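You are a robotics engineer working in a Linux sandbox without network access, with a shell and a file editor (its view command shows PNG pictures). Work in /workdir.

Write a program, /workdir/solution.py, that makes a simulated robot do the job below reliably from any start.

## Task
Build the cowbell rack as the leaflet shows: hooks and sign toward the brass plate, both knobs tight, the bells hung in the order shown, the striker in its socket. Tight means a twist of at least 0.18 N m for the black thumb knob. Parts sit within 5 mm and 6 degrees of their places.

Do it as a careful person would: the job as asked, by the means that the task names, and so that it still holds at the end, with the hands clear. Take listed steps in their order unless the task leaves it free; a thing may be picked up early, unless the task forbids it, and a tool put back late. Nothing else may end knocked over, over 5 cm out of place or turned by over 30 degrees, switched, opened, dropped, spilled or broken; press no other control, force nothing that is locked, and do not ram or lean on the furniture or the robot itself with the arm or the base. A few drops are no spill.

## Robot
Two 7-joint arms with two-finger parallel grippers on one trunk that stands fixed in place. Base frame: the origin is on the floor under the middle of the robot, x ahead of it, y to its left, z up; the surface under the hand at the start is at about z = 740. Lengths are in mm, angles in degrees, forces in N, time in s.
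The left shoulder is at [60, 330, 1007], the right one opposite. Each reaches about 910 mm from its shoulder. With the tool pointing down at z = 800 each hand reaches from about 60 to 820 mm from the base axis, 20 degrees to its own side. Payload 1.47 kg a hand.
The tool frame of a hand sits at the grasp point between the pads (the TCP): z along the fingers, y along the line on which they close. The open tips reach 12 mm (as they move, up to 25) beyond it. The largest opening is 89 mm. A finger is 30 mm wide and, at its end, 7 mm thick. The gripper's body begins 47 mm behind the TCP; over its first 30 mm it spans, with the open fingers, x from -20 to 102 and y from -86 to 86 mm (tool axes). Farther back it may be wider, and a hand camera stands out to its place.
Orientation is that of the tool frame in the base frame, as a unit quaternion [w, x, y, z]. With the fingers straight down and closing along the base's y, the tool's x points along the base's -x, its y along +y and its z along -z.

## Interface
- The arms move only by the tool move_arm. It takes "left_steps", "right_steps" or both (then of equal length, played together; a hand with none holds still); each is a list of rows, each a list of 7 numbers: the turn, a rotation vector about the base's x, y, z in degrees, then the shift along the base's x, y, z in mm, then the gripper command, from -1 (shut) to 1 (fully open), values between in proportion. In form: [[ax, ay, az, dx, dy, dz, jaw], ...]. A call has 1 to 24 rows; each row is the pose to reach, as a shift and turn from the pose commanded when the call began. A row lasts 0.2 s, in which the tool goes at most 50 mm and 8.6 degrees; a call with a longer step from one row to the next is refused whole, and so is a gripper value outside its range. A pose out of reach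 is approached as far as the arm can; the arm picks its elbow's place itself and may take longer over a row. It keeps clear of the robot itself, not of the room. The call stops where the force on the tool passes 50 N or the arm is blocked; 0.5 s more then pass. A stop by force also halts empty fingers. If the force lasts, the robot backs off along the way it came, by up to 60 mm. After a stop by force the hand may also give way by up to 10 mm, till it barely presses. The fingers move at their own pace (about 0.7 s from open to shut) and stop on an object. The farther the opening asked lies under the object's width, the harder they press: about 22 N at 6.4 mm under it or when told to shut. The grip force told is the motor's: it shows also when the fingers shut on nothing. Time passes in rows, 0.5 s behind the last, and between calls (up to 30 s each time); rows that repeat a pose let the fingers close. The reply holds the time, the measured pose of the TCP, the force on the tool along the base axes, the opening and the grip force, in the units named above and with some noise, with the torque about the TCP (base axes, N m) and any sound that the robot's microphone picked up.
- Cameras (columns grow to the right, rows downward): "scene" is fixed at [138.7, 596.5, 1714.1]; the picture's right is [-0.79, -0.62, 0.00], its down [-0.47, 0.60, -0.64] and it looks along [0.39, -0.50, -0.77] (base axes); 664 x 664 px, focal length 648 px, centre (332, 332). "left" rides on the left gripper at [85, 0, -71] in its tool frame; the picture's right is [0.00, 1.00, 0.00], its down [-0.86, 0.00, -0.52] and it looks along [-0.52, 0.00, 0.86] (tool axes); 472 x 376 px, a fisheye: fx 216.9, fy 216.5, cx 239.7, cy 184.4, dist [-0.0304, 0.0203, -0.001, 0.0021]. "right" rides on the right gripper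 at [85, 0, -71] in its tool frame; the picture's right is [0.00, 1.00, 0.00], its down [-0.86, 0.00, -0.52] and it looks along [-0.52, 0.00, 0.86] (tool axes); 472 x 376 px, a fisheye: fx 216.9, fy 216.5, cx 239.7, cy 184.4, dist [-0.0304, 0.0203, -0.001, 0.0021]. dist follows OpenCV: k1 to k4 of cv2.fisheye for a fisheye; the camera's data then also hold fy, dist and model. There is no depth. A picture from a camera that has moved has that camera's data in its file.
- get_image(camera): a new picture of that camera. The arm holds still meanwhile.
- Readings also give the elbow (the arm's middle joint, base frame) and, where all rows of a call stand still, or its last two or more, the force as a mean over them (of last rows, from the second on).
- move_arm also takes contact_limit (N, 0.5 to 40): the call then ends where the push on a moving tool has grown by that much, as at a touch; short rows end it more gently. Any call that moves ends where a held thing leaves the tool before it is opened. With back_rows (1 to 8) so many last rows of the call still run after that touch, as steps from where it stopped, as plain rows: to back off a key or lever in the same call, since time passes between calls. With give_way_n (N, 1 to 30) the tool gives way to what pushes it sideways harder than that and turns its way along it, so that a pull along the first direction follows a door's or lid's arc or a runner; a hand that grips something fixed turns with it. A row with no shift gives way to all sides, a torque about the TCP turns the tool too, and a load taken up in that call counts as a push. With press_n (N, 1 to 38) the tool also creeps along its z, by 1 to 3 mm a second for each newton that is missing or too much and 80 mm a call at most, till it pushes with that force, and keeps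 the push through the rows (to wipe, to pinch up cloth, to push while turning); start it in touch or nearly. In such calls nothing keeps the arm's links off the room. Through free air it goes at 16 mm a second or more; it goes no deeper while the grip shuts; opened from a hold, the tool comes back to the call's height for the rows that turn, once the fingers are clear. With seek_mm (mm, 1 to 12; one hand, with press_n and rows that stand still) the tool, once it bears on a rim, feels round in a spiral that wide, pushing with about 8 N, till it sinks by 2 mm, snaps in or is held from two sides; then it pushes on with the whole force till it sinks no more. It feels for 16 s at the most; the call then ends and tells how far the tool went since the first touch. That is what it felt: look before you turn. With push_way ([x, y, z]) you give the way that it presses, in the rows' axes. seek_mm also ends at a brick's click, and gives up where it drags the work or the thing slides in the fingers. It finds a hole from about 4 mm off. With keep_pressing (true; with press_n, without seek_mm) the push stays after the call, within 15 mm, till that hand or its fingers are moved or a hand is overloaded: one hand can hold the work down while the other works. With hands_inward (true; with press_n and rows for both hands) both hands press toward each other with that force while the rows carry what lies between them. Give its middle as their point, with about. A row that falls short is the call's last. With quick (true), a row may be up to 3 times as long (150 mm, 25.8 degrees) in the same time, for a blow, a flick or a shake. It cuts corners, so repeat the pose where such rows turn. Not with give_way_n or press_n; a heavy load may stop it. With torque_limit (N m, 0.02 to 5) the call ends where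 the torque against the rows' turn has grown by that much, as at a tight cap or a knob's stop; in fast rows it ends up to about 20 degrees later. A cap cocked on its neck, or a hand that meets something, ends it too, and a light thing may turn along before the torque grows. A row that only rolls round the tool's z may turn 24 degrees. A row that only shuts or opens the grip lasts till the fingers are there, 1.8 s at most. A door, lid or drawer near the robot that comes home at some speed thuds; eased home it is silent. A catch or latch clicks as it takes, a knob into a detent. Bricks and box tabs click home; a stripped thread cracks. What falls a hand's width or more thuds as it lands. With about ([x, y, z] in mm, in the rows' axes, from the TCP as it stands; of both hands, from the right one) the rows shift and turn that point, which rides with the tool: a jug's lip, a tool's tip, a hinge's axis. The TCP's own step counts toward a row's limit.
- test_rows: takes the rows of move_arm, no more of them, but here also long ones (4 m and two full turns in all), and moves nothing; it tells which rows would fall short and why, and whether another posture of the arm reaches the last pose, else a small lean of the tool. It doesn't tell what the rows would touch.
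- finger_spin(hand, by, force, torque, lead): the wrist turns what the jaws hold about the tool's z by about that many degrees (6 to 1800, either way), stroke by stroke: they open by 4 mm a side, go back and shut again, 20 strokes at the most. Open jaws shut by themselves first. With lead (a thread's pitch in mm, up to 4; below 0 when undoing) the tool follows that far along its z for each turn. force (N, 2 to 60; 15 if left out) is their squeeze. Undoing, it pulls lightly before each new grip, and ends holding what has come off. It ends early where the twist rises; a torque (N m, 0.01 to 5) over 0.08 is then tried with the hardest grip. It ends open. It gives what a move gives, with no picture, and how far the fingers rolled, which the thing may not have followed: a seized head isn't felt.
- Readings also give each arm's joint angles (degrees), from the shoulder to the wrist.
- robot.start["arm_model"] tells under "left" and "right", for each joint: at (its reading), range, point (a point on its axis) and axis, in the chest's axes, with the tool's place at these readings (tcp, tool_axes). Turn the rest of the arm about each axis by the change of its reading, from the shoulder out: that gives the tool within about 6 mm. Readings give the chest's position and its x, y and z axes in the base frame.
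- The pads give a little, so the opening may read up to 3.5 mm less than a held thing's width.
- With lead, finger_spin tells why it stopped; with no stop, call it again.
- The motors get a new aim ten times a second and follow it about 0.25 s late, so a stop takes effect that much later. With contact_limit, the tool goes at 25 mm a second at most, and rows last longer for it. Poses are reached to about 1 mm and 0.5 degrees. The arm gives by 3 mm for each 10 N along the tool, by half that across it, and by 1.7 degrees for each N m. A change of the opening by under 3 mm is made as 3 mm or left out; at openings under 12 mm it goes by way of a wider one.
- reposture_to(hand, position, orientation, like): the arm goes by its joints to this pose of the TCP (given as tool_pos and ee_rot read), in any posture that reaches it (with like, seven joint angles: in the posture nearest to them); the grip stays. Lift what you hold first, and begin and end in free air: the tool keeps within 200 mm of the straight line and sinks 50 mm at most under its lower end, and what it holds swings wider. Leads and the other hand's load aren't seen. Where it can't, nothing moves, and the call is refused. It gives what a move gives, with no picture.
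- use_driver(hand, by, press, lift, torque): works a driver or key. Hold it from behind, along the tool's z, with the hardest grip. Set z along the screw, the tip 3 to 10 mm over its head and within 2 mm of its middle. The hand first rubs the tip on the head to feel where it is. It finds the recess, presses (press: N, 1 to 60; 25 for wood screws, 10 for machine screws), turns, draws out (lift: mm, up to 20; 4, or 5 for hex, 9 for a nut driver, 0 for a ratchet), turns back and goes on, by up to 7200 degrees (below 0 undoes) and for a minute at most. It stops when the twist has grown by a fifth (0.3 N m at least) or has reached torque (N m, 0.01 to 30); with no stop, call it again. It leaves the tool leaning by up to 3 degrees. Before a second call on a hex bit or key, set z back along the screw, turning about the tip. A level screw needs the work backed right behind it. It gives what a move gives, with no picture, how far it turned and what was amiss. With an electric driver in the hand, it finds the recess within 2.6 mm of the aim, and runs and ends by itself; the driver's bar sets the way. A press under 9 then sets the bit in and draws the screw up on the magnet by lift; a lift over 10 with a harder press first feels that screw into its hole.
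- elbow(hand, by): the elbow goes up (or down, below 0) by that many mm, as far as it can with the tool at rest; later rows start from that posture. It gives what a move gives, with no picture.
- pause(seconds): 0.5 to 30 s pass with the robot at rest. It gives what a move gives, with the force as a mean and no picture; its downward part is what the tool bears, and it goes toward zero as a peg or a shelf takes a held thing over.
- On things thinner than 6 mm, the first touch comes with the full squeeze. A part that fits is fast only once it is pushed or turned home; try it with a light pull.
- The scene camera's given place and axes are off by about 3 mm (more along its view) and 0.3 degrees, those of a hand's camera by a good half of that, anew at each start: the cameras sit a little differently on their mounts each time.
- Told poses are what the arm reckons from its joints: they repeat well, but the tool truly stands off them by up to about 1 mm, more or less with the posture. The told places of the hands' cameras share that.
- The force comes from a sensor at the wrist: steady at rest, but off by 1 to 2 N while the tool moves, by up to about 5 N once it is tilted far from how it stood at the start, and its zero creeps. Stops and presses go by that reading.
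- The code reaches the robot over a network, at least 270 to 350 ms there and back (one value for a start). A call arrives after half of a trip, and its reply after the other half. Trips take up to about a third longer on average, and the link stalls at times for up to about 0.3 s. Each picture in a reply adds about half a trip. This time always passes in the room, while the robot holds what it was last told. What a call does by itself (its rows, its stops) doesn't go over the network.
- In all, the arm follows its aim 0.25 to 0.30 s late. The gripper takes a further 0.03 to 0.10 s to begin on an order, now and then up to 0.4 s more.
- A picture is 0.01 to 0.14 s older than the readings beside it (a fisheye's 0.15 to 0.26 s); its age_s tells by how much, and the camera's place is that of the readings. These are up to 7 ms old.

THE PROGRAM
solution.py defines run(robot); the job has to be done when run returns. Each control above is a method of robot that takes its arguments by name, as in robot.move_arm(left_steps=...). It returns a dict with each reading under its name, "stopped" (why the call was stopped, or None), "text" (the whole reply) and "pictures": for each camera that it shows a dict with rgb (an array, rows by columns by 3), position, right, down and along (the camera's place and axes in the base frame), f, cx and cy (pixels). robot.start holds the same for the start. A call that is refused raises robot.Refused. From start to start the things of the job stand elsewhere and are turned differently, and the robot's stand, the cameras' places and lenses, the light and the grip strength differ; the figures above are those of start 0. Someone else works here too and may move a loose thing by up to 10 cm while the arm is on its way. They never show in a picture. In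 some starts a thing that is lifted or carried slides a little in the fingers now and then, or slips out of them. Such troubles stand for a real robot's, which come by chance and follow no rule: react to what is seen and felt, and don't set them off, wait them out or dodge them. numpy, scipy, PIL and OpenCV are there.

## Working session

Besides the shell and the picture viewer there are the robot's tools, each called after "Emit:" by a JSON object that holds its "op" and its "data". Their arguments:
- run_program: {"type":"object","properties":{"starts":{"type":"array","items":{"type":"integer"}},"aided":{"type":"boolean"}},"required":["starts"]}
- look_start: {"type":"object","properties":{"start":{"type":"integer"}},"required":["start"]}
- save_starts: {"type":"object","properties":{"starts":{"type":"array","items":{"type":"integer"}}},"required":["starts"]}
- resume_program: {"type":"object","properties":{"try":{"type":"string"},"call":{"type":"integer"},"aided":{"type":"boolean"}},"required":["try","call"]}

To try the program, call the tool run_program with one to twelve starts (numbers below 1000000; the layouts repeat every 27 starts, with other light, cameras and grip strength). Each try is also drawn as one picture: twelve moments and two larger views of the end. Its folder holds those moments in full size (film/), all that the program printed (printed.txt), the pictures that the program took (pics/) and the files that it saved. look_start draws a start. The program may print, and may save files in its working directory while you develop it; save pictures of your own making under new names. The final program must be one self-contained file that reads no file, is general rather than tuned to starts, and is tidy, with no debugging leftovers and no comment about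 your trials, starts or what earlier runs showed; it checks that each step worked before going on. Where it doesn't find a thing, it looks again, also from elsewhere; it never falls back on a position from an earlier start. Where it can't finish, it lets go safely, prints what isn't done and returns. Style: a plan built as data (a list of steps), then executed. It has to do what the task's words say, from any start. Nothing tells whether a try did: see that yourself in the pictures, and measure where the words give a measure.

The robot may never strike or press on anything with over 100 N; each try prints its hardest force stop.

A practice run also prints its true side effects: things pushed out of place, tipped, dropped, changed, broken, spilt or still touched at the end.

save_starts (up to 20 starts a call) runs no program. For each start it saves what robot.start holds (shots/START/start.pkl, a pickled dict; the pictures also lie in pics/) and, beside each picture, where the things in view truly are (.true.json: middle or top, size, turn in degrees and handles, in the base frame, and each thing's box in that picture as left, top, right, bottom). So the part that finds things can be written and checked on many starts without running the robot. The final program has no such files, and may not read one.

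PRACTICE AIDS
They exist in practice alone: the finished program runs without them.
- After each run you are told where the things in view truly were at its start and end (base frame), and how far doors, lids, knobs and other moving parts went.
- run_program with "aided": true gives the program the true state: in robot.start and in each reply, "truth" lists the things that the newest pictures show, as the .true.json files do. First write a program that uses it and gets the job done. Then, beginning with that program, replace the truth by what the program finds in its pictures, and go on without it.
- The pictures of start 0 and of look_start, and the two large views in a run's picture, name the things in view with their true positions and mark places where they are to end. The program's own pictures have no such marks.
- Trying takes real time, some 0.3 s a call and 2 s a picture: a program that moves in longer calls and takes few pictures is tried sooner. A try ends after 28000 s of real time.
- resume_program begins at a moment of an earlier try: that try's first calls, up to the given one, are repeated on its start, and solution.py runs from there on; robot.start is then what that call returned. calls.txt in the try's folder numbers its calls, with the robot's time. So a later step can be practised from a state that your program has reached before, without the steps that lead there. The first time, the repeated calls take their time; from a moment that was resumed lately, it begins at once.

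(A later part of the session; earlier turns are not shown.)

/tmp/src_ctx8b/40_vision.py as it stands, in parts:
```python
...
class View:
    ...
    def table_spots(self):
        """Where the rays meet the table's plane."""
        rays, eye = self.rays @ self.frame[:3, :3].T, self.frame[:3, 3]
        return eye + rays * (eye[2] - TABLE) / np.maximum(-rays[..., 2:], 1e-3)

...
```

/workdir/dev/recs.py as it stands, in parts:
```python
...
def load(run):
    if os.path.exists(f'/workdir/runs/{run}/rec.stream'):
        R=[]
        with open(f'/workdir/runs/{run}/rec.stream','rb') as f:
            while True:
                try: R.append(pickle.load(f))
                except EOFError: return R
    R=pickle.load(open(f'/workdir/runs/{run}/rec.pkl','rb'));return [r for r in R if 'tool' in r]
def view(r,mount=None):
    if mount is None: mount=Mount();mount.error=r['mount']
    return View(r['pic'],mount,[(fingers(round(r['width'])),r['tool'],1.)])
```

```bash
cd /workdir && sed -n 1,330p src/70_job.py
```

```text
# ---------------------------------------------------------------------------------------------------- the job

# Where each hand looks from at first: x, y to its own side, and the yaw.
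SURVEY = ((490, 370, 70), (670, 280, 0), (620, 80, -60), (460, 110, -130))
LARGE = ('base', 'beam', 'leaflet', 'holder')
TWIST = 0.25
PECKS = np.array([(0, 0, 0), *(2.3 * turn(way * UP)[:, 0] for way in (90, 270, 30, 210, 330, 150))])
IN_HOLDER = {'first post': -60, 'second post': 60, 'striker': 0}


class Job:
    """What is known of the things, and the work on them."""

    def __init__(self, robot):
        self.arms, self.scene = Arms(robot), Scene({}, None)
        self.begun, self.built, self.tight, self.doubted = set(), set(), set(), set()
        self.hold, self.failures = None, 0

    @property
    def things(self):
        """The things' poses, with a held one where the hand has it now."""
        if self.hold:
            self.scene.things[self.hold.name] = self.arms.tool(self.hold.hand) @ inverse(self.hold.grasp.frame)
        return self.scene.things

    @property
    def sure(self):
        """The poses of the things that are not in doubt."""
        return without(self.things, *self.doubted)

    # ------------------------------------------------------------------------------------------------ getting about

    def go(self, hand, goal, opening=FULL_OPENING):
        """Brings a hand to a pose, round everything that is known; the other hand is parked first."""
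        other = HANDS[hand == 'left']
        if not self.hold and not self.arms.parked(other):
            self.park(other)
        if self.arms.wound(hand) and not self.hold:
            self.park(hand)
        try:
            self.travel(hand, goal, opening)
        except Trouble:
            if not self.lost():
                self.scene.dead_ends.append((hand, goal))
                self.arms.balked.add(hand)
            raise

    def travel(self, hand, goal, opening):
        """Empty jaws narrow before the way, or widen after it."""
        if not self.hold and opening < self.arms.jaws[hand] - 1:
            self.arms.set_jaws(hand, opening)
        width = max(round(self.arms.width(hand)), 4)
        self.arms.travel(hand, self.scene.route(hand, self.arms.tool(hand), goal, width, self.hold))
        if not self.hold and opening > self.arms.jaws[hand] + 1:
            self.arms.set_jaws(hand, opening)

    def park(self, hand):
        try:
            self.travel(hand, PARK[hand], FULL_OPENING)
        except Trouble:
            if self.arms.tool(hand)[2, 3] < TABLE + 230:
                raise
            self.arms.balked.add(hand)
        if self.arms.wound(hand):
            self.arms.straighten(hand)

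    # ------------------------------------------------------------------------------------------------ looking

    def survey(self):
        """Finds everything on the table; if anything stays in doubt, it looks over the table once more."""
        for hand in HANDS:
            tool = self.arms.tool(hand)
            self.arms.play(hand, [shifted(tool, UP * share * max(1050 - tool[2, 3], 0)) for share in (0.3, 0.7, 1)])
            self.arms.straighten(hand)
        views = []
        for turned in (0, 30):
            views += self.overview(turned)
            self.identify(views)
            if not self.doubted:
                break

    def overview(self, turned):
        """Pictures of the whole table from high up."""
        views = []
        for hand in HANDS:
            for x, y, yaw in SURVEY:
                tool = pose((x, y * SIDE[hand], 995), tool_axes((yaw + turned) * SIDE[hand]) @ turn((0, 25, 0)))
                self.arms.travel(hand, [stance_of(hand, self.arms.tool(hand)), stance_of(hand, tool)])
                views.append(self.arms.look(hand))
            self.arms.travel(hand, [stance_of(hand, frame) for frame in (self.arms.tool(hand), PARK[hand])])
        return views

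    def identify(self, views):
        """Finds the things in the views, the large ones first, and by them how the cameras sit."""
        self.scene.table, self.doubted = table_bounds(views), set(KINDS)
        enough = {name: LIKELY if name == 'leaflet' else SURE - 0.03 for name in KINDS}
        for group in (LARGE, LARGE, KINDS, KINDS):
            for name in [name for name in group if name in self.doubted]:
                self.things[name], score = self.spot(views, name)
                self.doubted -= {name} if score > enough[name] else set()
            guesses = [Guess(*thing) for thing in without(self.sure, 'leaflet').items()]
            for mount in self.arms.mounts.values():
                mount.forget()
            self.things.update(zip((guess.name for guess in guesses), fit(views, guesses, self.sure, True)))
        self.doubted = {name for name in KINDS if agreement(views, name, self.things[name], self.sure) < enough[name]}

    def spot(self, views, name, care=0):
        """A thing's likeliest pose in the views, and how sure it is: where it belongs, or else anywhere."""
        others, table = without(self.sure, *self.rack(name)), self.scene.table
        best = best_of((None, -1), *(track(views, Guess(name, berth.frame), others, table) for berth in self.berths(name)))
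        return best if best[1] > SURE else best_of(best, search(views, name, others, table, care))

    def rack(self, name):
        """The things that move as one with this thing."""
        rack = {'base', *self.built}
        return rack if name in rack & {step.bearer for step in PLAN} else {name}

    def berths(self, name):
        """The stations in the holder and on the rack that the thing may be in."""
        berths = [step.station(self.things) for step in PLAN if step.part == name and name in self.begun]
        if name in IN_HOLDER:
            berths.append(Station(self.things['holder'] @ pose((IN_HOLDER[name], 0, 12)), 45 * UP[None]))
        return berths

    def view_of(self, point, distance, views=(), subject=None, eyes=()):
        """A picture of a point, from another side than the given views and eyes."""
        tools = {hand: self.arms.tool(hand) for hand in ([self.hold.hand] if self.hold else HANDS)}
        eyes = [*eyes, *(view.frame[:3, 3] for view in views)]
        for hand, tool in self.scene.vantages(point, distance, tools, eyes, subject, self.hold)[:4]:
            with suppress(Trouble):
                self.go(hand, tool)
                return [self.arms.look(hand)]
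        return []

    def find(self, name):
        """Finds a thing that is not where it was thought to be: near there first, then all over the table."""
        middle, (depth, width) = self.scene.table.mean(0), np.ptp(self.scene.table, axis=0)
        sweep = [(*(middle + (x * depth, y * width)), TABLE) for y in (0.36, 0.12, -0.12, -0.36) for x in (-0.3, 0)]
        views, point = [], carry(self.things[name], KINDS[name].shape.core) * (1, 1, 0) + (TABLE + 30) * UP
        for stage in range(4):
            for _ in range(2):
                views += self.view_of(point, 280 if stage == 0 else 200, views, name)
            for spot in sweep if stage == 2 else ():
                views += self.view_of(np.array(spot), 330)
            frame, score = self.spot(views, name, 1 + stage) if views else (self.things[name], 0)
            point = carry(frame, KINDS[name].shape.core)
            if score > (SURE, SURE - 0.05, SURE - 0.05, LIKELY)[stage]:
                alike = [frame, *(frame @ double for double in KINDS[name].doubles)]
                return self.settle(name, min(alike, key=lambda option: gap(option, self.things[name])[1]))
        raise Trouble(f'the {name} is not to be found')

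    def settle(self, name, frame):
        """Notes a thing's new pose."""
        change = frame @ inverse(self.things[name])
        self.things.update({part: change @ self.things[part] for part in self.rack(name)})
        self.doubted.discard(name)

    def measure(self, views, name, freedom=RESTING):
        """Measures a thing that should be near its known pose."""
        frame, score = track(views, Guess(name, self.things[name], freedom), self.things, self.scene.table)
        if score < LIKELY:
            self.doubted.add(name)
            raise Trouble(f'the {name} is not where it was')
        self.settle(name, frame)

    def measure_hold(self, step=None):
        """Measures how the held thing sits in the fingers and, in the same picture, the thing that is to bear it."""
        name, hand, grasp = self.hold.name, self.hold.hand, self.hold.grasp
        views, tool, things = [self.arms.look(hand)], self.arms.tool(hand), self.things
        across = tool[:3, 1]
        down = unit(across * across[2] - UP)
        anchor = pose(carry(things[name], grasp.pinch.centre), np.c_[np.cross(across, down), across, down])
        guesses = [Guess(name, things[name], PINCHED[name], anchor)]
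        found = [track_held(views, guesses[0], things, self.scene.table)]
        if step:
            posts = tuple((post, inverse(things[step.bearer]) @ things[post]) for post in step.studs)
            guesses.append(Guess(step.bearer, things[step.bearer], LEVEL, riders=posts))
            found.append(track(views, guesses[1], things, self.scene.table))
            in_sight = edges_met(views, step.bearer, things[step.bearer], things)[1] > 100
            if in_sight and found[1][1] < LIKELY - 0.05 and not self.failures:
                self.doubted.add('base')
                raise Trouble(f'the {step.bearer} is not where it was')
        guesses = [replace(guess, frame=frame) for guess, (frame, score) in zip(guesses, found) if score > LIKELY - 0.1]
        for guess, frame in zip(guesses, fit(views, guesses, things, True, 3) if guesses else ()):
            if guess.name == name:
                self.hold.grasp = replace(grasp, frame=inverse(frame) @ tool, room=-1)
            else:
                self.settle(guess.name, frame)

    # ------------------------------------------------------------------------------------------------ handling

    def plan(self, name, targets):
        """The station that a thing is at, and the first leg of its way to the targets."""
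        frame, kind = self.things[name], KINDS[name]
        berths = [berth for berth in self.berths(name) if gap(kind.twin_near(frame, berth.frame), berth.frame)[0] < 15]
        source = replace(berths[0], frame=frame) if berths else Station(frame, 30 * UP[None])
        return source, self.scene.carry_plan(name, source, targets, self.hold, 25.0 * self.failures)

    def take(self, name, targets):
        """Picks a thing up with a grasp that suits its way to the targets."""
        self.doubted.add(name)
        source, leg = self.plan(name, targets)
        self.doubted.remove(name)
        hand, grasp, pinch = leg.hand, leg.grasp, leg.grasp.pinch
        self.things[name] = leg.start
        self.go(hand, backed(leg.start @ grasp.frame, grasp.back), pinch.opening)
        self.measure([self.arms.look(hand)], name)
        distance, angle = gap(self.things[name], leg.start)
        if distance > 8 or angle > 12:
            raise Trouble(f'the {name} has moved')
        tool = self.things[name] @ grasp.frame
        self.arms.move(hand, backed(tool, grasp.back))
        if self.arms.feel(hand, tool, 5) < 3:
            self.arms.set_jaws(hand, 0)
            if source.spun and pinch.holds(self.arms.width(hand)):
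                tool = self.unscrew(name, hand, pinch)
        if not pinch.holds(self.arms.width(hand)):
            self.doubted.add(name)
            self.let_go(hand, grasp)
            raise Trouble(f'the fingers missed the {name}')
        self.hold = Hold(name, hand, grasp)
        for shift in source.way:
            self.arms.move(hand, shifted(tool, shift))
        self.measure_hold()

    def unscrew(self, name, hand, pinch):
        """Turns a knob back until it has come off in the fingers; gives the tool's pose then."""
        self.tight.discard(name)
        for _ in range(5):
            self.arms.spin(hand, -1080)
            if pinch.holds(self.arms.width(hand)):
                break
        return self.arms.tool(hand)

    def let_go(self, hand, grasp):
        self.scene.things, self.hold = self.things, None
        self.arms.set_jaws(hand, grasp.pinch.opening)
        self.arms.move(hand, backed(self.arms.tool(hand), grasp.back))

    def put(self, targets, step=None):
        """Carries the held thing on and leaves it; tells whether that was at a target."""
        name, hand = self.hold.name, self.hold.hand
        leg = self.plan(name, targets)[1]
        step, way = step if leg.target in targets else None, leg.target.way
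        self.go(hand, shifted(leg.end, way[-1]) @ self.hold.grasp.frame)
        frame = self.line_up(leg, step)
        tool, grasp = frame @ self.hold.grasp.frame, self.hold.grasp
        near = len(way) == 1 or self.arms.feel(hand, shifted(tool, way[0]), 3) < 2
        if not (near and getattr(self, step.fixing if step else 'stand')(hand, tool, step)):
            for shift in way if near else way[1:]:
                self.arms.move(hand, shifted(tool, shift))
            raise Trouble(f'the {name} does not go into its place')
        self.let_go(hand, grasp)
        self.things[name] = frame
        if not step:
            self.measure([self.arms.look(hand)], name)
        return leg.target in targets

    def line_up(self, leg, step):
        """Brings the held thing to the outer end of the way to its place, by sight; gives its pose in that place.

        After failures the aim is set off a little, each time another way.
        """
        name, hand, frame = self.hold.name, self.hold.hand, leg.end
        aside = turn(137 * self.failures * UP)[0] * np.clip(0.5 * self.failures - 0.5, 0, 1.5)
        for _ in range(3):
            self.measure_hold(step)
            if step:
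                frame = shifted(KINDS[name].twin_near(step.station(self.things).frame, frame), aside)
            hover = shifted(frame, leg.target.way[-1]) @ self.hold.grasp.frame
            distance, angle = gap(hover, self.arms.tool(hand))
            if distance > 12 or angle > 6 or (leg.target.spun and not self.hold.grasp.centred):
                raise Trouble(f'the {name} has slid in the fingers')
            self.arms.move(hand, hover)
            if distance < 3 and angle < 1.5:
                break
        return frame

    def lower(self, hand, tool, beyond, limit):
        """Lowers the hand to a touch, at most so far beyond a pose; tells how far above that pose it is then."""
        self.arms.feel(hand, shifted(tool, -beyond * UP), limit)
        return self.arms.tool(hand)[2, 3] - tool[2, 3]

    def stand(self, hand, tool, _):
        return self.lower(hand, tool, 3, 3) < 4

    def hang(self, hand, tool, _):
        return self.lower(hand, tool, 0, 3) < 4

    def seat(self, hand, tool, step):
        if self.lower(hand, tool, 4, 6) > step.depth - 4:
            self.arms.seek(hand, 10)
        return self.arms.tool(hand)[2, 3] - tool[2, 3] < min(step.depth - 4, 8)

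    def slot(self, hand, tool, step):
        """Seats the sign and rubs it lengthwise, so that an end that rests on the slot's wall drops in."""
        if not self.seat(hand, tool, step):
            return False
        seated, along = self.arms.tool(hand), self.things[step.part][:3, 0]
        if seated[2, 3] > tool[2, 3] + 1:
            self.arms.play(hand, [shifted(seated, 2.5 * side * along - 1.5 * UP) for side in (1, 1, 1, -1, -1, -1, 0)])
        return True

    def thread(self, hand, tool, step):
        """Lowers the beam over both studs, trying a little to each side while the wrist feels an end stay on top."""
        unloaded, height = self.arms.torque(hand), step.depth - 3
        for aside in PECKS @ self.things[step.part][:3, :3].T:
            if aside.any():
                lifted, height = shifted(self.arms.tool(hand), 3.5 * UP), height - 0.5
                self.arms.play(hand, [lifted, *2 * [shifted(tool, aside + (lifted - tool)[2, 3] * UP)]])
            while (self.lower(hand, shifted(tool, aside), -height, 3) < height + 2
                   and length(self.arms.torque(hand) - unloaded) < 0.12):
                height -= 4
                if height < step.depth - 13:
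                    return self.lower(hand, shifted(tool, aside / 2), 4, 6) < 5
        return False

    def screw(self, hand, tool, step):
        if self.lower(hand, tool, 0, 4) > step.depth:
            self.arms.seek(hand, 6)
        if self.arms.tool(hand)[2, 3] - tool[2, 3] > step.depth:
            return False
        if any('torque asked for' in self.arms.spin(hand, 1080, torque=TWIST) for _ in range(5)):
            self.tight.add(step.part)
        return True

    # ------------------------------------------------------------------------------------------------ the steps

    def persist(self, work):
        """Repeats a piece of work until it tells that it is done, mending what goes wrong."""
```

```bash
cd /workdir && sed -n 330,500p src/70_job.py; cat src/80_plan.py src/90_run.py
```

```text
        """Repeats a piece of work until it tells that it is done, mending what goes wrong."""
        self.failures = 0
        for _ in range(30):
            try:
                if self.hold and 'base' in self.doubted:
                    self.move_aside(self.hold.name, carry(self.things['base'], ring(260, 130, 50)))
                for name in KINDS:
                    if name in self.doubted and not self.hold:
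                        self.find(name)
                if work():
                    return
            except Trouble:
                self.failures += 1
                self.recover()
                if self.failures > 7:
                    raise
        raise Trouble('the work makes no headway')

    def lost(self):
        """Whether the hand has lost what it held."""
        return self.hold and not self.hold.grasp.pinch.holds(self.arms.width(self.hold.hand))

    def recover(self):
        hold = self.hold
        if self.lost():
            self.scene.things, self.hold = self.things, None
            self.things[hold.name] = shifted(self.things[hold.name], (TABLE - self.things[hold.name][2, 3]) * UP)
            self.doubted.add(hold.name)

    def bring(self, name, targets, step=None):
        if not self.hold:
            self.take(name, targets)
        return self.put(targets, step)

    def misfit(self, step):
        """How far a part is from its place, as a share of what is allowed."""
        goal, kind = step.station(self.things).frame, KINDS[step.part]
        frame = kind.twin_near(self.things[step.part], goal)
        tilt = angle_between(frame[:3, 2], goal[:3, 2]) if kind.folds == ROUND else gap(frame, goal)[1]
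        apart = carry(frame, kind.shape.core) - carry(goal, kind.shape.core)
        return max(length(apart) / 4, tilt / 5, abs(apart[2]) / 2.5)

    def rack_ends(self):
        """Places from which the rack shows end on."""
        return carry(self.things['base'], [(-250, 0, 350), (250, 0, 350)])

    def bears_out(self, step, views):
        """Whether the views show a part in its place; if so, it is measured together with what bears it."""
        things, found = self.things, []
        for start in (things[step.part], *(step.station(things).frame @ snag for snag in step.snags)):
            guesses = [Guess(step.part, start, SEATED), Guess(step.bearer, things[step.bearer], LEVEL)]
            frames = fit(views, guesses, things, reach=3)
            found.append((frames, agreement(views, step.part, frames[0], things) - 0.04 * bool(found)))
        (frame, bearer), score = best_of(*found)
        if score < SURE - 0.05:
            return False
        self.settle(step.bearer, bearer)
        self.settle(step.part, frame)
        return self.misfit(step) < 1

    def inspect(self, step, views):
        """Tells whether a part is in its place, from as many sides as it takes."""
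        point = carry(self.things[step.part], KINDS[step.part].shape.middle)
        for _ in range(2):
            views = views + self.view_of(point, 170, views, step.part, self.rack_ends())
            if len(views) > 1 and self.bears_out(step, views[-2:]):
                return True
        self.measure(views, step.part, LOOSE)
        return self.misfit(step) < 1

    def build(self, step):
        """Puts a part in its place, unless it is seen to be there."""
        views = []

        def work():
            fast = step.fixing != 'screw' or step.part in self.tight
            if step.part in self.begun and fast and not self.hold and self.misfit(step) < 4:
                seen, views[:] = views[:], []
                if self.inspect(step, seen):
                    return True
            self.begun.add(step.part)
            views.clear()
            if self.bring(step.part, [step.station(self.things)], step):
                views.append(self.arms.look(min(HANDS, key=self.arms.parked)))

        self.built.discard(step.part)
        self.persist(work)
        frame, core = self.things[step.part], KINDS[step.part].shape.core
        upright = turn(swing(frame[:3, 2], UP)) @ frame[:3, :3]
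        x, y, _ = carry(frame, core) - upright @ core
        self.things[step.part] = pose((x, y, step.station(self.things).frame[2, 3]), upright)
        self.built.add(step.part)

    def review(self):
        """Looks over what is built, and mends what has been upset, unless other parts rest on it."""
        views, built = [], [step for step in PLAN if step.part in self.built]
        for x in (-70, 70):
            views += self.view_of(carry(self.things['base'], (x, -15, 140)), 260, views, eyes=self.rack_ends())
        with suppress(Trouble):
            self.measure(views, 'base')
        for step in built:
            laden = any(step.part in (other.bearer, *other.studs) for other in built)
            if not laden and not self.bears_out(step, views):
                self.build(step)

    def move_aside(self, name, keep_out):
        targets = self.scene.relays(name, keep_out)
        if not targets:
            raise Trouble(f'there is no room for the {name}')
        while not self.bring(name, targets):
            pass

    def draw_base_near(self):
        """Slides the base toward the robot if the hands cannot reach all of the rack, and makes room for that."""
        self.persist(lambda: True)
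        if buildable(self.scene, self.things['base']):
            return
        way, shape = slide_goal(self.scene), KINDS['base'].shape
        swept = np.vstack([carry(frame, ring(210, 77, 50)) for frame in way])
        boxes = (way[:, None] @ shape.boxes[0], shape.boxes[1])

        def work():
            for name in [self.hold.name] if self.hold else (step.part for step in PLAN):
                if self.hold or clearance(boxes, boxes_of([(KINDS[name].shape, self.things[name])])).min() < 10:
                    return self.move_aside(name, swept)
            return buildable(self.scene, self.things['base']) or self.pull(way[-1])

        self.persist(work)

    def fetch_early(self):
        """Moves the parts that the rack would shut in to where they stay within reach."""
        around = carry(self.things['base'], ring(230, 130, 50))
        for name in list(hemmed_in(self.scene)):
            self.persist(lambda: self.move_aside(name, np.vstack([around, around + (500, 0, 0)])) or True)

    def withdraw(self):
        """Puts down what is still held, and takes the hands out of the way."""
        with suppress(Trouble):
            if self.hold:
                self.put(self.scene.relays(self.hold.name))
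        with suppress(Trouble):
            self.recover()
            if self.hold:
                tool = self.arms.tool(self.hold.hand)
                self.arms.feel(self.hold.hand, shifted(tool, (TABLE - tool[2, 3]) * UP), 3)
                self.let_go(self.hold.hand, self.hold.grasp)
        for hand in HANDS:
            with suppress(Trouble):
                self.park(hand)

    def pull(self, goal):
        hand, first, last = stroke(self.scene, goal)
        before = self.things['base']
        self.go(hand, shifted(first, 45 * UP), 0)
        self.measure([self.arms.look(hand)], 'base')
        if gap(before, self.things['base'])[0] > 2.5:
            return
        self.doubted.add('base')
        if self.arms.feel(hand, first, 5) < 3:
            self.arms.feel(hand, last, 25, 2.5)
        pull = self.arms.tool(hand)[:3, 3] - first[:3, 3]
        self.arms.move(hand, shifted(self.arms.tool(hand), -5 * unit(pull)))
        self.arms.move(hand, shifted(self.arms.tool(hand), 45 * UP))
        travel = max(length(pull) - 5, 0)
        self.things['base'] = pulled(before, *((travel, 0) if carry(inverse(before), first[:3, 3])[0] < 0 else (0, travel)), 0)
# ---------------------------------------------------------------------------------------------------- the plan

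@dataclass(eq=False)
class Step:
    """A part and its place on the part that bears it.

    The part comes free when it has risen by `depth`; it comes in from `ahead` of its place or, with `aside`, from
    the robot's side, where it does not hide the place. `fixing` names the work that puts it there, `studs`
    the posts that it has to meet, and `snags` the poses near its place in which it can stick.
    """
    part: str
    bearer: str
    place: tuple
    fixing: str
    depth: float
    ahead: float = 0.0
    aside: float = 0.0
    studs: tuple = ()
    snags: tuple = ()

    def station(self, things):
        frame = things[self.bearer] @ pose(self.place)
        if self.studs and set(self.studs) <= set(things):
            a, b = (carry(things[post], (0, 0, POST_HEIGHT + 20)) for post in self.studs)
            if length((a + b) / 2 - frame[:3, 3] - 20 * UP) < 8:
                frame = standing(*(a + b)[:2] / 2, frame[2, 3], bearing((b - a) * np.sign((b - a) @ frame[:3, 0])))
        way = [UP * (self.depth + (0 if self.ahead else 17))]
        if self.ahead or self.aside:
            way.append(way[0] - (self.ahead + self.aside * np.sign(frame[0, 1])) * frame[:3, 1])
        return Station(frame, np.array(way), spun=self.fixing == 'screw')


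def hanging(bell, hook):
    top = KINDS[bell].shape.corners[:, 2].max()
    return Step(bell, 'beam', (HOOKS_X[hook], -37, 15.5 - top), 'hang', 13, ahead=42)


PROPPED = tuple(pose((3.6 * end, 0, 4.5), turn((0, -3.7 * end, 0))) for end in (-1, 1))
PLAN = [
    Step('first post', 'base', (-POST_X, POST_Y, PLATE), 'seat', 30),
    Step('second post', 'base', (POST_X, POST_Y, PLATE), 'seat', 30),
    Step('beam', 'base', (0, POST_Y, PLATE + POST_HEIGHT), 'thread', 27, aside=65, studs=('first post', 'second post')),
    Step('first knob', 'beam', (-POST_X, 0, BEAM_HEIGHT), 'screw', 8),
    Step('second knob', 'beam', (POST_X, 0, BEAM_HEIGHT), 'screw', 8),
    Step('sign', 'beam', (0, 0, BEAM_HEIGHT), 'slot', 9, aside=38, snags=PROPPED),
    hanging('red bell', 0),
    hanging('yellow bell', 1),
    hanging('green bell', 2),
    hanging('white bell', 3),
    Step('striker', 'base', (*STRIKER_AT, PLATE), 'seat', 28),
]
def run(robot):
    job = Job(robot)
    try:
        job.survey()
        job.draw_base_near()
        job.fetch_early()
        for step in PLAN:
            try:
                job.build(step)
            except Trouble:
                job.withdraw()
                job.review()
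                job.build(step)
        job.review()
    except Trouble as trouble:
        print('Not done:', ', '.join(step.part for step in PLAN if step.part not in job.built), '-', trouble)
    job.withdraw()
```

```bash
cd /workdir && head -c 3500 runs/024_start95/log.txt | cut -c1-150; echo ....; grep -c . runs/024_start95/log.txt; grep -E "FIND|TROUBLE|search holder" runs/024_start95/log.txt | cut -c1-140 | head -24
```

```text
[1 4s]  straighten left [39.8, -14.8, -14.1, 118.2, -3.7, 76.2, -153.0]
[2 17s]     reposture_to left {} [ 329.6  450.  1069.3] F [0.1, -0.3, -0.3] T [0.04, 0.02, 0.0] w 88.8   
[3 27s]  straighten right [79.9, -33.5, -46.8, 122.5, -24.0, 82.5, -138.3]
[4 40s]     reposture_to right {} [ 330.4 -449.8 1069.7] F [0.5, 0.1, -0.2] T [-0.01, 0.09, -0.01] w 88.8   
[28 320s]   search base 8 0.67 [603.5   7.8 740. ] [ -0.   -0.  -91.6] | truth d[-1.5  0.1  0. ] yaw -92.0 tilt 0
[28 362s]   search beam 8 0.66 [483.3 -58.3 740. ] [ -0.    0.  -86.2] | truth d[-1.   1.7 -0.5] yaw -86.0 tilt 0
[28 366s]   search leaflet 8 0.81 [903.3 -17.9 740. ] [  0.   -0.  -83.3] 
[28 369s]   search holder 8 0.58 [671.  295.3 740. ] [-0.  -0.   3.5] 
[28 370s]   track first post 8 0.72 [609.  291.8 752. ] [ 0.  -0.   3.5] moved [-0.  -0.9  0. ] [0.  0.  0.2] | truth d[-0.   0.2 -0.5] yaw -87.0 tilt
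[28 371s]   track second post 8 0.61 [729.  299.2 752. ] [ 0.  -0.   3.2] moved [ 0.1 -0.4  0. ] [ 0. -0. -0.] | truth d[ 0.  -0.2 -0.5] yaw -87.0 til
[28 371s]   track striker 8 0.79 [669.1 295.8 752. ] [ 0.  -0.   3.3] moved [ 0.2 -0.3 -0. ] [ 0. -0. -0.] | truth d[-0.1 -0.8  0. ] yaw -87.0 tilt 0
[28 387s]   search sign 8 0.36 [972.4 257.4 740. ] [ 0.   0.  80.7] | truth d[-378.4  163.6   -0. ] yaw 17.0 tilt 0
[28 388s]   search red bell 8 0.85 [ 588.3 -312.3  740. ] [ -0.    0.  141.2] | truth d[-0.3  0.3  0.5] yaw -38.0 tilt 0
[28 389s]   search yellow bell 8 0.79 [ 438.5 -372.1  740. ] [-0.   0.  21.3] | truth d[-0.5  0.1 -0.3] yaw -160.0 tilt 0
[28 390s]   search green bell 8 0.81 [ 366.2 -186.2  740. ] [-0.  -0.  57.7] | truth d[-0.2  0.2  0.6] yaw -123.0 tilt 0
[28 396s]   search white bell 8 0.29 [1009.8  405.6  740. ] [ -0.   -0.  173.8] | truth d[-280.8 -525.6    0.2] yaw 25.0 tilt 0
[28 397s]   search first knob 8 0.69 [378.8  28.9 740. ] [  0.   -0.  -12.4] | truth d[-0.8  0.1 -0. ] yaw -117.0 tilt 0
[28 398s]   search second knob 8 0.69 [730.4  25.1 740. ] [  -0.     0.  -167.9] | truth d[-0.4 -1.1  0. ] yaw -5.0 tilt 0
[28 417s]   search sign 8 0.42 [976.8 250.4 740. ] [-0.   0.  88.8] | truth d[-382.8  170.6   -0. ] yaw 17.0 tilt 0
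[28 423s]   search white bell 8 0.27 [1017.3  399.6  740. ] [-0.   0.  -8.9] | truth d[-288.3 -519.6    0.1] yaw 25.0 tilt 0
[54 823s]   search base 16 0.69 [602.8   8.6 740. ] [  0.    0.  -91.5] | truth d[-0.8 -0.6 -0. ] yaw -92.0 tilt 0
[54 831s]   search beam 16 0.67 [483.  -56.9 740. ] [  0.    0.  -86.2] | truth d[-0.6  0.4 -0.5] yaw -86.0 tilt 0
[54 835s]   search leaflet 16 0.81 [902.1 -16.7 740. ] [  0.    0.  -83.1] 
[54 840s]   search holder 16 0.16 [558.4   9.3 760. ] [-0.   0.  78.5] 
[54 845s]   search holder 16 0.16 [558.2   9.  760. ] [-0.  -0.  78.4] 
[54 850s]   search holder 16 0.16 [558.2   9.  760. ] [-0.  -0.  78.4] 
[54 851s]   track first post 16 0.18 [545.7 -49.9 772. ] [-0.  -0.  80.7] moved [-0.4 -0.1  0. ] [-0.  -0.   2.3] | truth d[ 63.3 341.9 -20.5] yaw -87
[54 858s]   search first post 16 0.38 [ 457.1 -374.4  740. ] [ 0.   0.  18.7] | truth d[151.9 666.4  11.5] yaw -87.0 tilt 0
[54 859s]   track second post 16 0.08 [570.9  67.8 772. ] [-0.   0.  81.1] moved [ 0.6 -0.   0. ] [-0.   0.   2.7] | truth d[ 38.1 224.2 -20.5] yaw -8
[54 866s]   search second post 16 0.36 [ 455.7 -375.9  740. ] [-0.  -0.   4.8] | truth d[153.3 667.9  11.5] yaw -87.0 tilt 0
[54 867s]   track striker 16 0.14 [559.6   9.2 772. ] [-0.  -0.  78.4] moved [1.4 0.2 0. ] [ 0. -0.  0.] | truth d[109.4 2
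....
102
[28 369s]   search holder 8 0.58 [671.  295.3 740. ] [-0.  -0.   3.5] 
[54 840s]   search holder 16 0.16 [558.4   9.3 760. ] [-0.   0.  78.5] 
[54 845s]   search holder 16 0.16 [558.2   9.  760. ] [-0.  -0.  78.4] 
[54 850s]   search holder 16 0.16 [558.2   9.  760. ] [-0.  -0.  78.4] 
[54 919s]   search holder 16 0.16 [557.8  28.8 760. ] [-0.   0.  77.3] 
[54 968s]  FIND holder
[62 1134s]   search holder 2 0.35 [708.5 -38.  740. ] [-0.   0.  88.4] | truth d[-39.5 333.    1. ] yaw 3.0 tilt 0
[67 1198s]   search holder 4 0.30 [515.7  39.3 740. ] [ 0. -0. 92.] | truth d[153.3 255.7   1. ] yaw 3.0 tilt 0
[97 1512s]   search holder 14 0.28 [699.2 -38.4 740. ] [-0.   0.  92.3] 
[104 1587s]   search holder 16 0.30 [508.8  33.5 740. ] [  0.    0.  -87.4] 
[104 1587s] TROUBLE the holder is not to be found [(array([ 748.6, -136.5,  862.7]), [-7.3, 57.1, 22.3, 59.7, 24.1, 63.7, -5.8], 88.8)] 
[104 1587s]  FIND holder
[110 1637s]   search holder 2 0.17 [558.1  -0.1 760. ] [0.  0.  8.3] | truth d[110.9 295.1 -19. ] yaw 3.0 tilt 0
[117 1687s]   search holder 4 0.10 [571.1  56.6 760. ] [-0.   0.  88.6] | truth d[ 97.9 238.4 -19. ] yaw 3.0 tilt 0
[144 1858s]   search holder 14 0.10 [574.3  59.5 760. ] [ 0. -0. 89.] 
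[153 1934s]   search holder 16 0.10 [574.   57.5 760. ] [-0.  -0.  88.9] | truth d[ 95.  237.5 -19. ] yaw 3.0 tilt 0
[153 1934s] TROUBLE the holder is not to be found [(array([616.9,  35.7, 856.7]), [19.5, 53.4, 14.1, 57.4, 8.0, 76.1, 26.4], 88.8)] 
[153 1934s]  FIND holder
[159 1993s]   search holder 2 0.16 [558.3  -6.6 760. ] [0.  0.  2.7] | truth d[110.7 301.6 -19. ] yaw 3.0 tilt 0
[166 2052s]   search holder 4 0.12 [554.7 -17.8 760. ] [  0.    0.  162.7] | truth d[114.3 312.8 -19. ] yaw 3.0 tilt 0
[190 2193s]   search holder 14 0.13 [559.4 -14.2 760. ] [ 0.  -0.   0.5] 
[199 2278s]   search holder 16 0.12 [562.4 -15.8 760. ] [  0.    0.  162.4] | truth d[106.6 310.8 -19. ] yaw 3.0 tilt 0
[199 2278s] TROUBLE the holder is not to be found [(array([526.7,  25.1, 854.2]), [33.7, 29.7, 12.0, 97.7, -31.3, 57.2, -57.8], 88.8)] 
[199 2278s]  FIND holder
```

View /workdir/runs/024_start95/film.png

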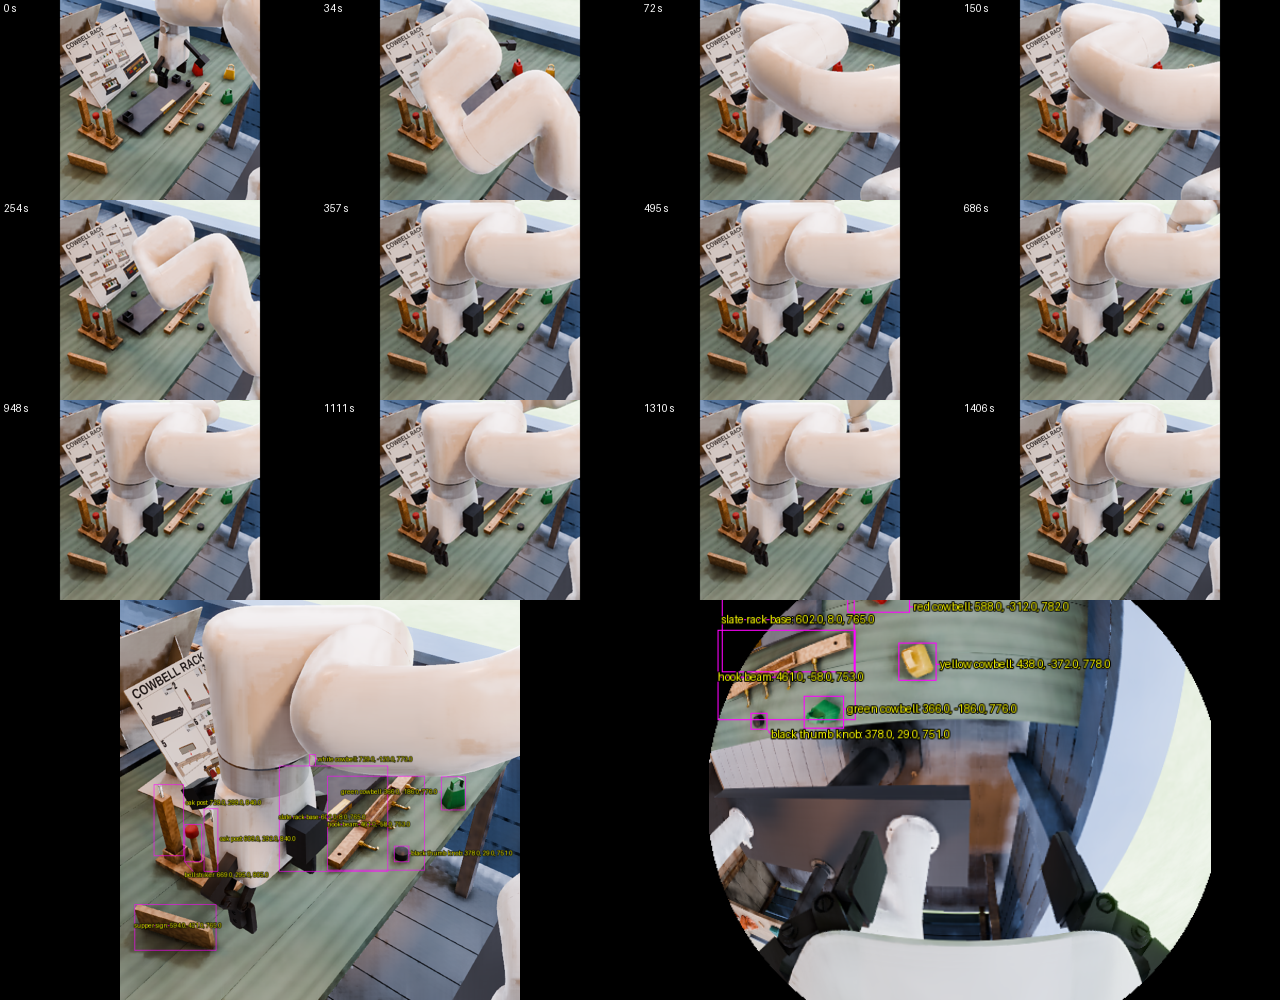

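```bash
cd /workdir && cat dev/recs.py dev/t_survey.py dev/mont.py; cat > dev/t_95.py <<'E'
import sys;sys.path.insert(0,'/workdir/dev')
from recs import *
import cv2
R=load('024_start95')
ims=[r['pic']['rgb'] for r in R[:16]]
cv2.imwrite('/tmp/a.png',cv2.resize(np.vstack([np.hstack(ims[i:i+4]) for i in range(0,16,4)]),None,fx=.7,fy=.7,interpolation=cv2.INTER_AREA)[...,::-1])
print([ (r['call'],r['table']) for r in R[7:20:4]])
E
python dev/t_95.py
```

```text
from data import *
import os
def load(run):
    if os.path.exists(f'/workdir/runs/{run}/rec.stream'):
        R=[]
        with open(f'/workdir/runs/{run}/rec.stream','rb') as f:
            while True:
                try: R.append(pickle.load(f))
                except EOFError: return R
    R=pickle.load(open(f'/workdir/runs/{run}/rec.pkl','rb'));return [r for r in R if 'tool' in r]
def view(r,mount=None):
    if mount is None: mount=Mount();mount.error=r['mount']
    return View(r['pic'],mount,[(fingers(round(r['width'])),r['tool'],1.)])
"""Replays recorded survey views through Job.survey; prints errors against the truth and saves the mounts."""
from recs import *
import sol,time
class Rb:
    Refused=KeyError
    start={f'{h}_{k}':v for h in HANDS for k,v in(('tool_pos',[400,0,1000]),('ee_rot',[0,0,1,0]))}
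def survey(tag):
    j=Job(Rb());a=j.arms
    if tag.isdigit():
        L=[x for x in pickle.load(open(f'/workdir/runs/014_start{tag}/log.pkl','rb')) if x[0]!='scene'];V=views_of(L,a.mounts);T=truth_of([t for c,r in L for t in r['truth']])
    else:
        R=load(tag)[:8];V=[view(r,a.mounts[r['hand']]) for r in R];T=truth_of([t for r in R for t in r['truth']])
    it=iter(V);a.look=lambda h:next(it);a.play=a.travel=a.straighten=lambda *x:None
    j.identify(V);return j,V,T
if __name__=='__main__':
  for tag in sys.argv[1:]:
    t0=time.time();j,V,T=survey(tag);E=[];sc=[]
    for n,F in j.things.items():
        c=[T[k] for k in T if KINDS[k] is KINDS[n]]
        sc.append(agreement(V,n,F,j.things))
        if c and n not in('leaflet','holder'):
            e=min([gap(KINDS[n].twin_near(F,G),G) for G in c]);E.append(e[0])
            if e[0]>4 or e[1]>5: print('  ',n,np.round(e,1),round(sc[-1],2))
    print(tag,j.things['leaflet'][:2,3].round(),round(turn_of(j.things['leaflet'])[2]),round(sc[2],2),round(time.time()-t0),f'err {np.median(E):.1f} max {max(E):.1f} score min {min(sc):.2f} med {np.median(sc):.2f}',j.doubted or '',flush=True)
    pickle.dump({h:(m.error,m.information,m.table_colour) for h,m in j.arms.mounts.items()},open(f'/workdir/v/mount_{tag}.pkl','wb'))
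import sys
from PIL import Image, ImageDraw
def mont(files, out, cols, scale=1.0, labels=None):
    ims=[Image.open(f).convert('RGB') if isinstance(f,str) else Image.fromarray(f) for f in files]
    ims=[i.resize((int(i.width*scale),int(i.height*scale)),Image.LANCZOS) for i in ims]
    w=max(i.width for i in ims);h=max(i.height for i in ims)
    rows=(len(ims)+cols-1)//cols
    M=Image.new('RGB',(w*cols,h*rows))
    d=ImageDraw.Draw(M)
    for k,i in enumerate(ims):
        M.paste(i,((k%cols)*w,(k//cols)*h))
        l=labels[k] if labels else (files[k][-30:] if isinstance(files[k],str) else str(k))
        d.text(((k%cols)*w+3,(k//cols)*h+3),l,fill=(255,255,0))
    M.save(out)
if __name__=='__main__':
    mont(sys.argv[4:],sys.argv[1],int(sys.argv[2]),float(sys.argv[3]))
[(26, None), (39, array([[ 332., -663.],
       [1048.,  428.]])), (52, array([[ 332., -663.],
       [1048.,  428.]])), (67, array([[ 332., -663.],
       [1053.,  158.]]))]
```

View /tmp/a.png

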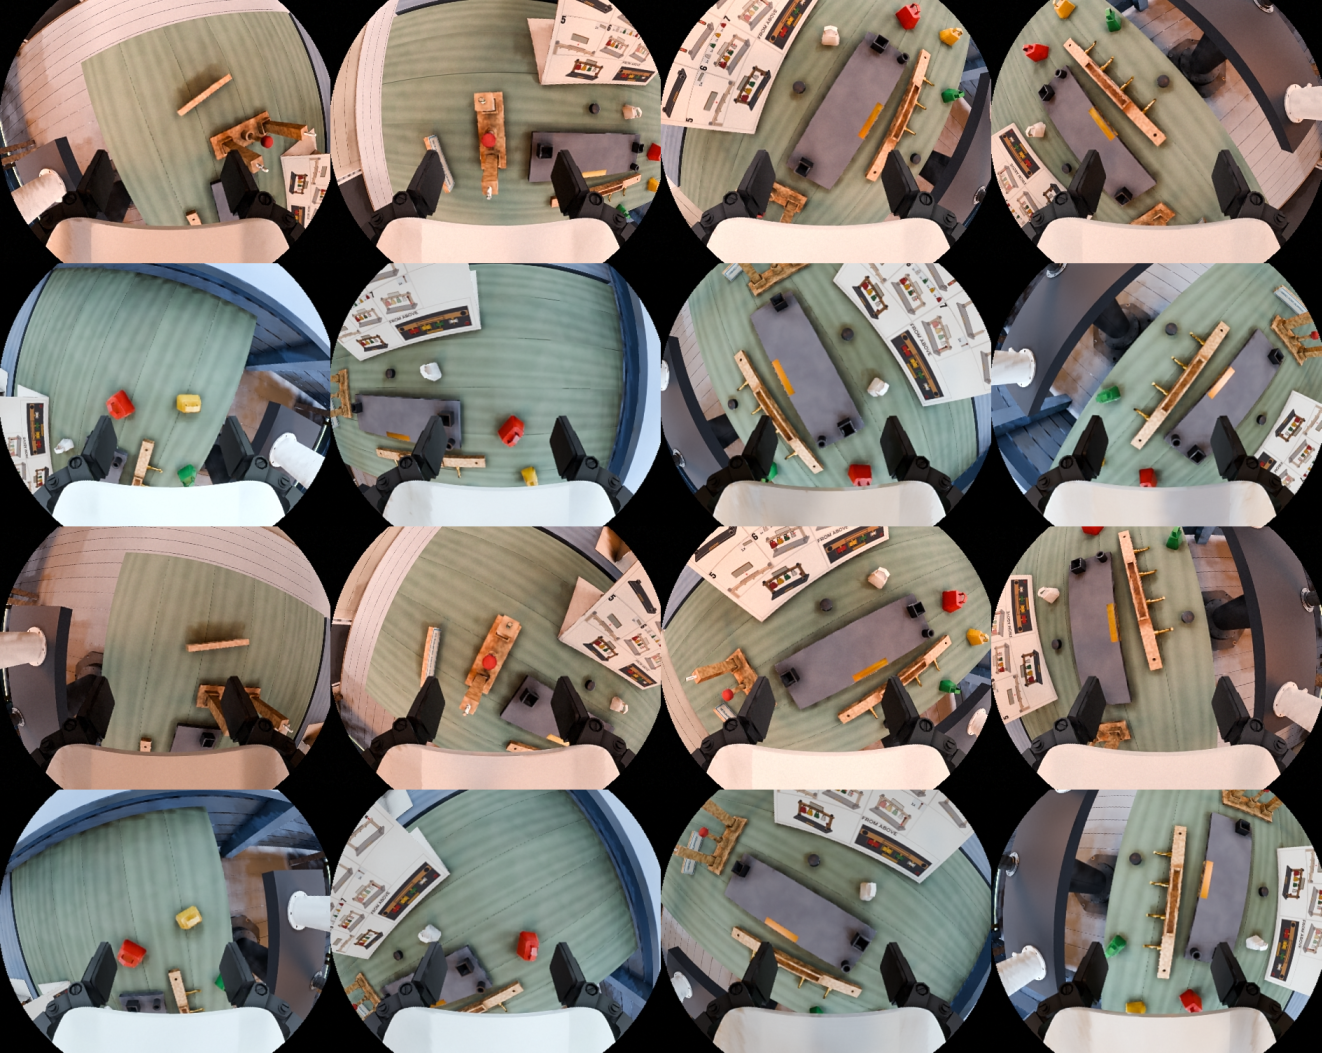

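```bash
cd /workdir && cat > dev/t_cast.py <<'E'
from recs import *
import glob
out=[]
for d in sorted(glob.glob('runs/019_*')+glob.glob('runs/020_*')+glob.glob('runs/024_*')):
    tag=d[5:]
    try: R=load(tag)[:8]
    except Exception as e: continue
    row=[]
    for h in HANDS:
        ts=[]
        for r in [r for r in R if r['hand']==h]:
            v=view(r);logs=np.log(cv2.GaussianBlur(np.float32(r['pic']['rgb']),(0,0),.8)+10)
            tones=np.dstack([logs[...,0]-logs[...,1],logs[...,2]-logs[...,1],logs.mean(2)])[1::3,1::3]
            sp=v.table_spots();m=v.clear[1::3,1::3]&(abs(sp[...,0]-740)<250)&(abs(sp[...,1])<540)
            ts.append(np.median(tones[m],0))
        row.append(np.r_[ts[0],np.ptp(np.array(ts),axis=0)[:2]])
    out.append(row);print(tag[4:],' | '.join(' '.join(f'{x:5.2f}' for x in r) for r in row))
E
python dev/t_cast.py
```

```text
start12 -0.07 -0.27  4.38  0.03  0.06 | -0.16 -0.17  4.65  0.14  0.07
start13 -0.03 -0.22  4.47  0.12  0.12 | -0.14 -0.17  4.78  0.11  0.03
start15 -0.07 -0.13  4.65  0.03  0.04 | -0.14 -0.07  4.75  0.11  0.05
start16 -0.08 -0.14  4.53  0.01  0.07 | -0.23 -0.06  4.74  0.17  0.03
start17 -0.04 -0.18  4.70  0.02  0.02 | -0.07 -0.10  4.97  0.04  0.08
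start18 -0.11 -0.11  4.38  0.09  0.08 | -0.22 -0.02  4.57  0.17  0.03
start19 -0.15 -0.08  4.55  0.05  0.02 | -0.24 -0.00  4.74  0.10  0.07
start20 -0.04 -0.21  4.79  0.03  0.04 | -0.13 -0.12  4.90  0.09  0.06
start21 -0.10 -0.12  4.67  0.02  0.03 | -0.21 -0.03  4.87  0.08  0.05
start22 -0.05 -0.10  4.88  0.03  0.04 | -0.15 -0.03  4.88  0.10  0.04
start23 -0.15 -0.13  4.46  0.04  0.06 | -0.23 -0.06  4.62  0.17  0.02
start25 -0.12 -0.11  4.76  0.03  0.03 | -0.18 -0.06  4.85  0.10  0.05
start54 -0.35  0.03  4.87  0.04  0.04 | -0.20 -0.04  4.87  0.10  0.05
start55 -0.11 -0.10  4.50  0.05  0.05 | -0.27  0.00  4.67  0.08  0.06
start56 -0.12 -0.24  4.47  0.04  0.08 | -0.24 -0.12  4.58  0.14  0.05
start58 -0.10 -0.20  4.64  0.03  0.05 | -0.16 -0.11  4.81  0.09  0.09
start61 -0.12 -0.14  4.57  0.08  0.04 | -0.15 -0.09  4.68  0.13  0.07
start64 -0.06 -0.10  4.74  0.02  0.02 | -0.07 -0.11  4.89  0.05  0.03
start66 -0.12 -0.08  4.41  0.05  0.06 | -0.26  0.02  4.38  0.19  0.08
start69 -0.18 -0.03  4.66  0.04  0.07 | -0.30  0.04  4.64  0.15  0.07
start73 -0.09 -0.20  4.58  0.02  0.03 | -0.20 -0.10  4.65  0.08  0.06
start74 -0.05 -0.11  4.89  0.03  0.04 | -0.10 -0.12  4.85  0.09  0.05
start75 -0.24 -0.07  4.28  0.05  0.06 | -0.38  0.02  4.26  0.14  0.06
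start78 -0.10 -0.21  4.52  0.04  0.09 | -0.22 -0.11  4.67  0.16  0.07
start103 -0.01 -0.17  4.65  0.03  0.04 | -0.12 -0.10  4.73  0.13  0.05
start104 -0.19 -0.08  4.60  0.03  0.07 | -0.33  0.05  4.53  0.18  0.02
start107 -0.18 -0.12  4.45  0.04  0.06 | -0.31 -0.05  4.62  0.17  0.07
start86 -0.18 -0.09  4.50  0.04  0.03 | -0.26 -0.03  4.68  0.17  0.06
start89 -0.12 -0.13  4.86  0.03  0.05 | -0.15 -0.12  4.86  0.07  0.07
start90 -0.17 -0.09  4.46  0.02  0.04 | -0.25 -0.02  4.66  0.12  0.04
start92 -0.08 -0.13  4.51  0.05  0.02 | -0.23 -0.04  4.73  0.12  0.06
start94 -0.16 -0.14  4.20  0.12  0.12 | -0.32 -0.06  4.26  0.14  0.04
start95  0.10 -0.21  4.96  0.05  0.05 | -0.12 -0.05  5.09  0.12  0.04
start97 -0.09 -0.12  4.59  0.01  0.07 | -0.18 -0.06  4.70  0.17  0.03
start98 -0.18 -0.08  4.44  0.04  0.02 | -0.17 -0.02  4.26  0.08  0.09
start99 -0.08 -0.17  4.47  0.09  0.10 | -0.18 -0.09  4.76  0.14  0.04
```

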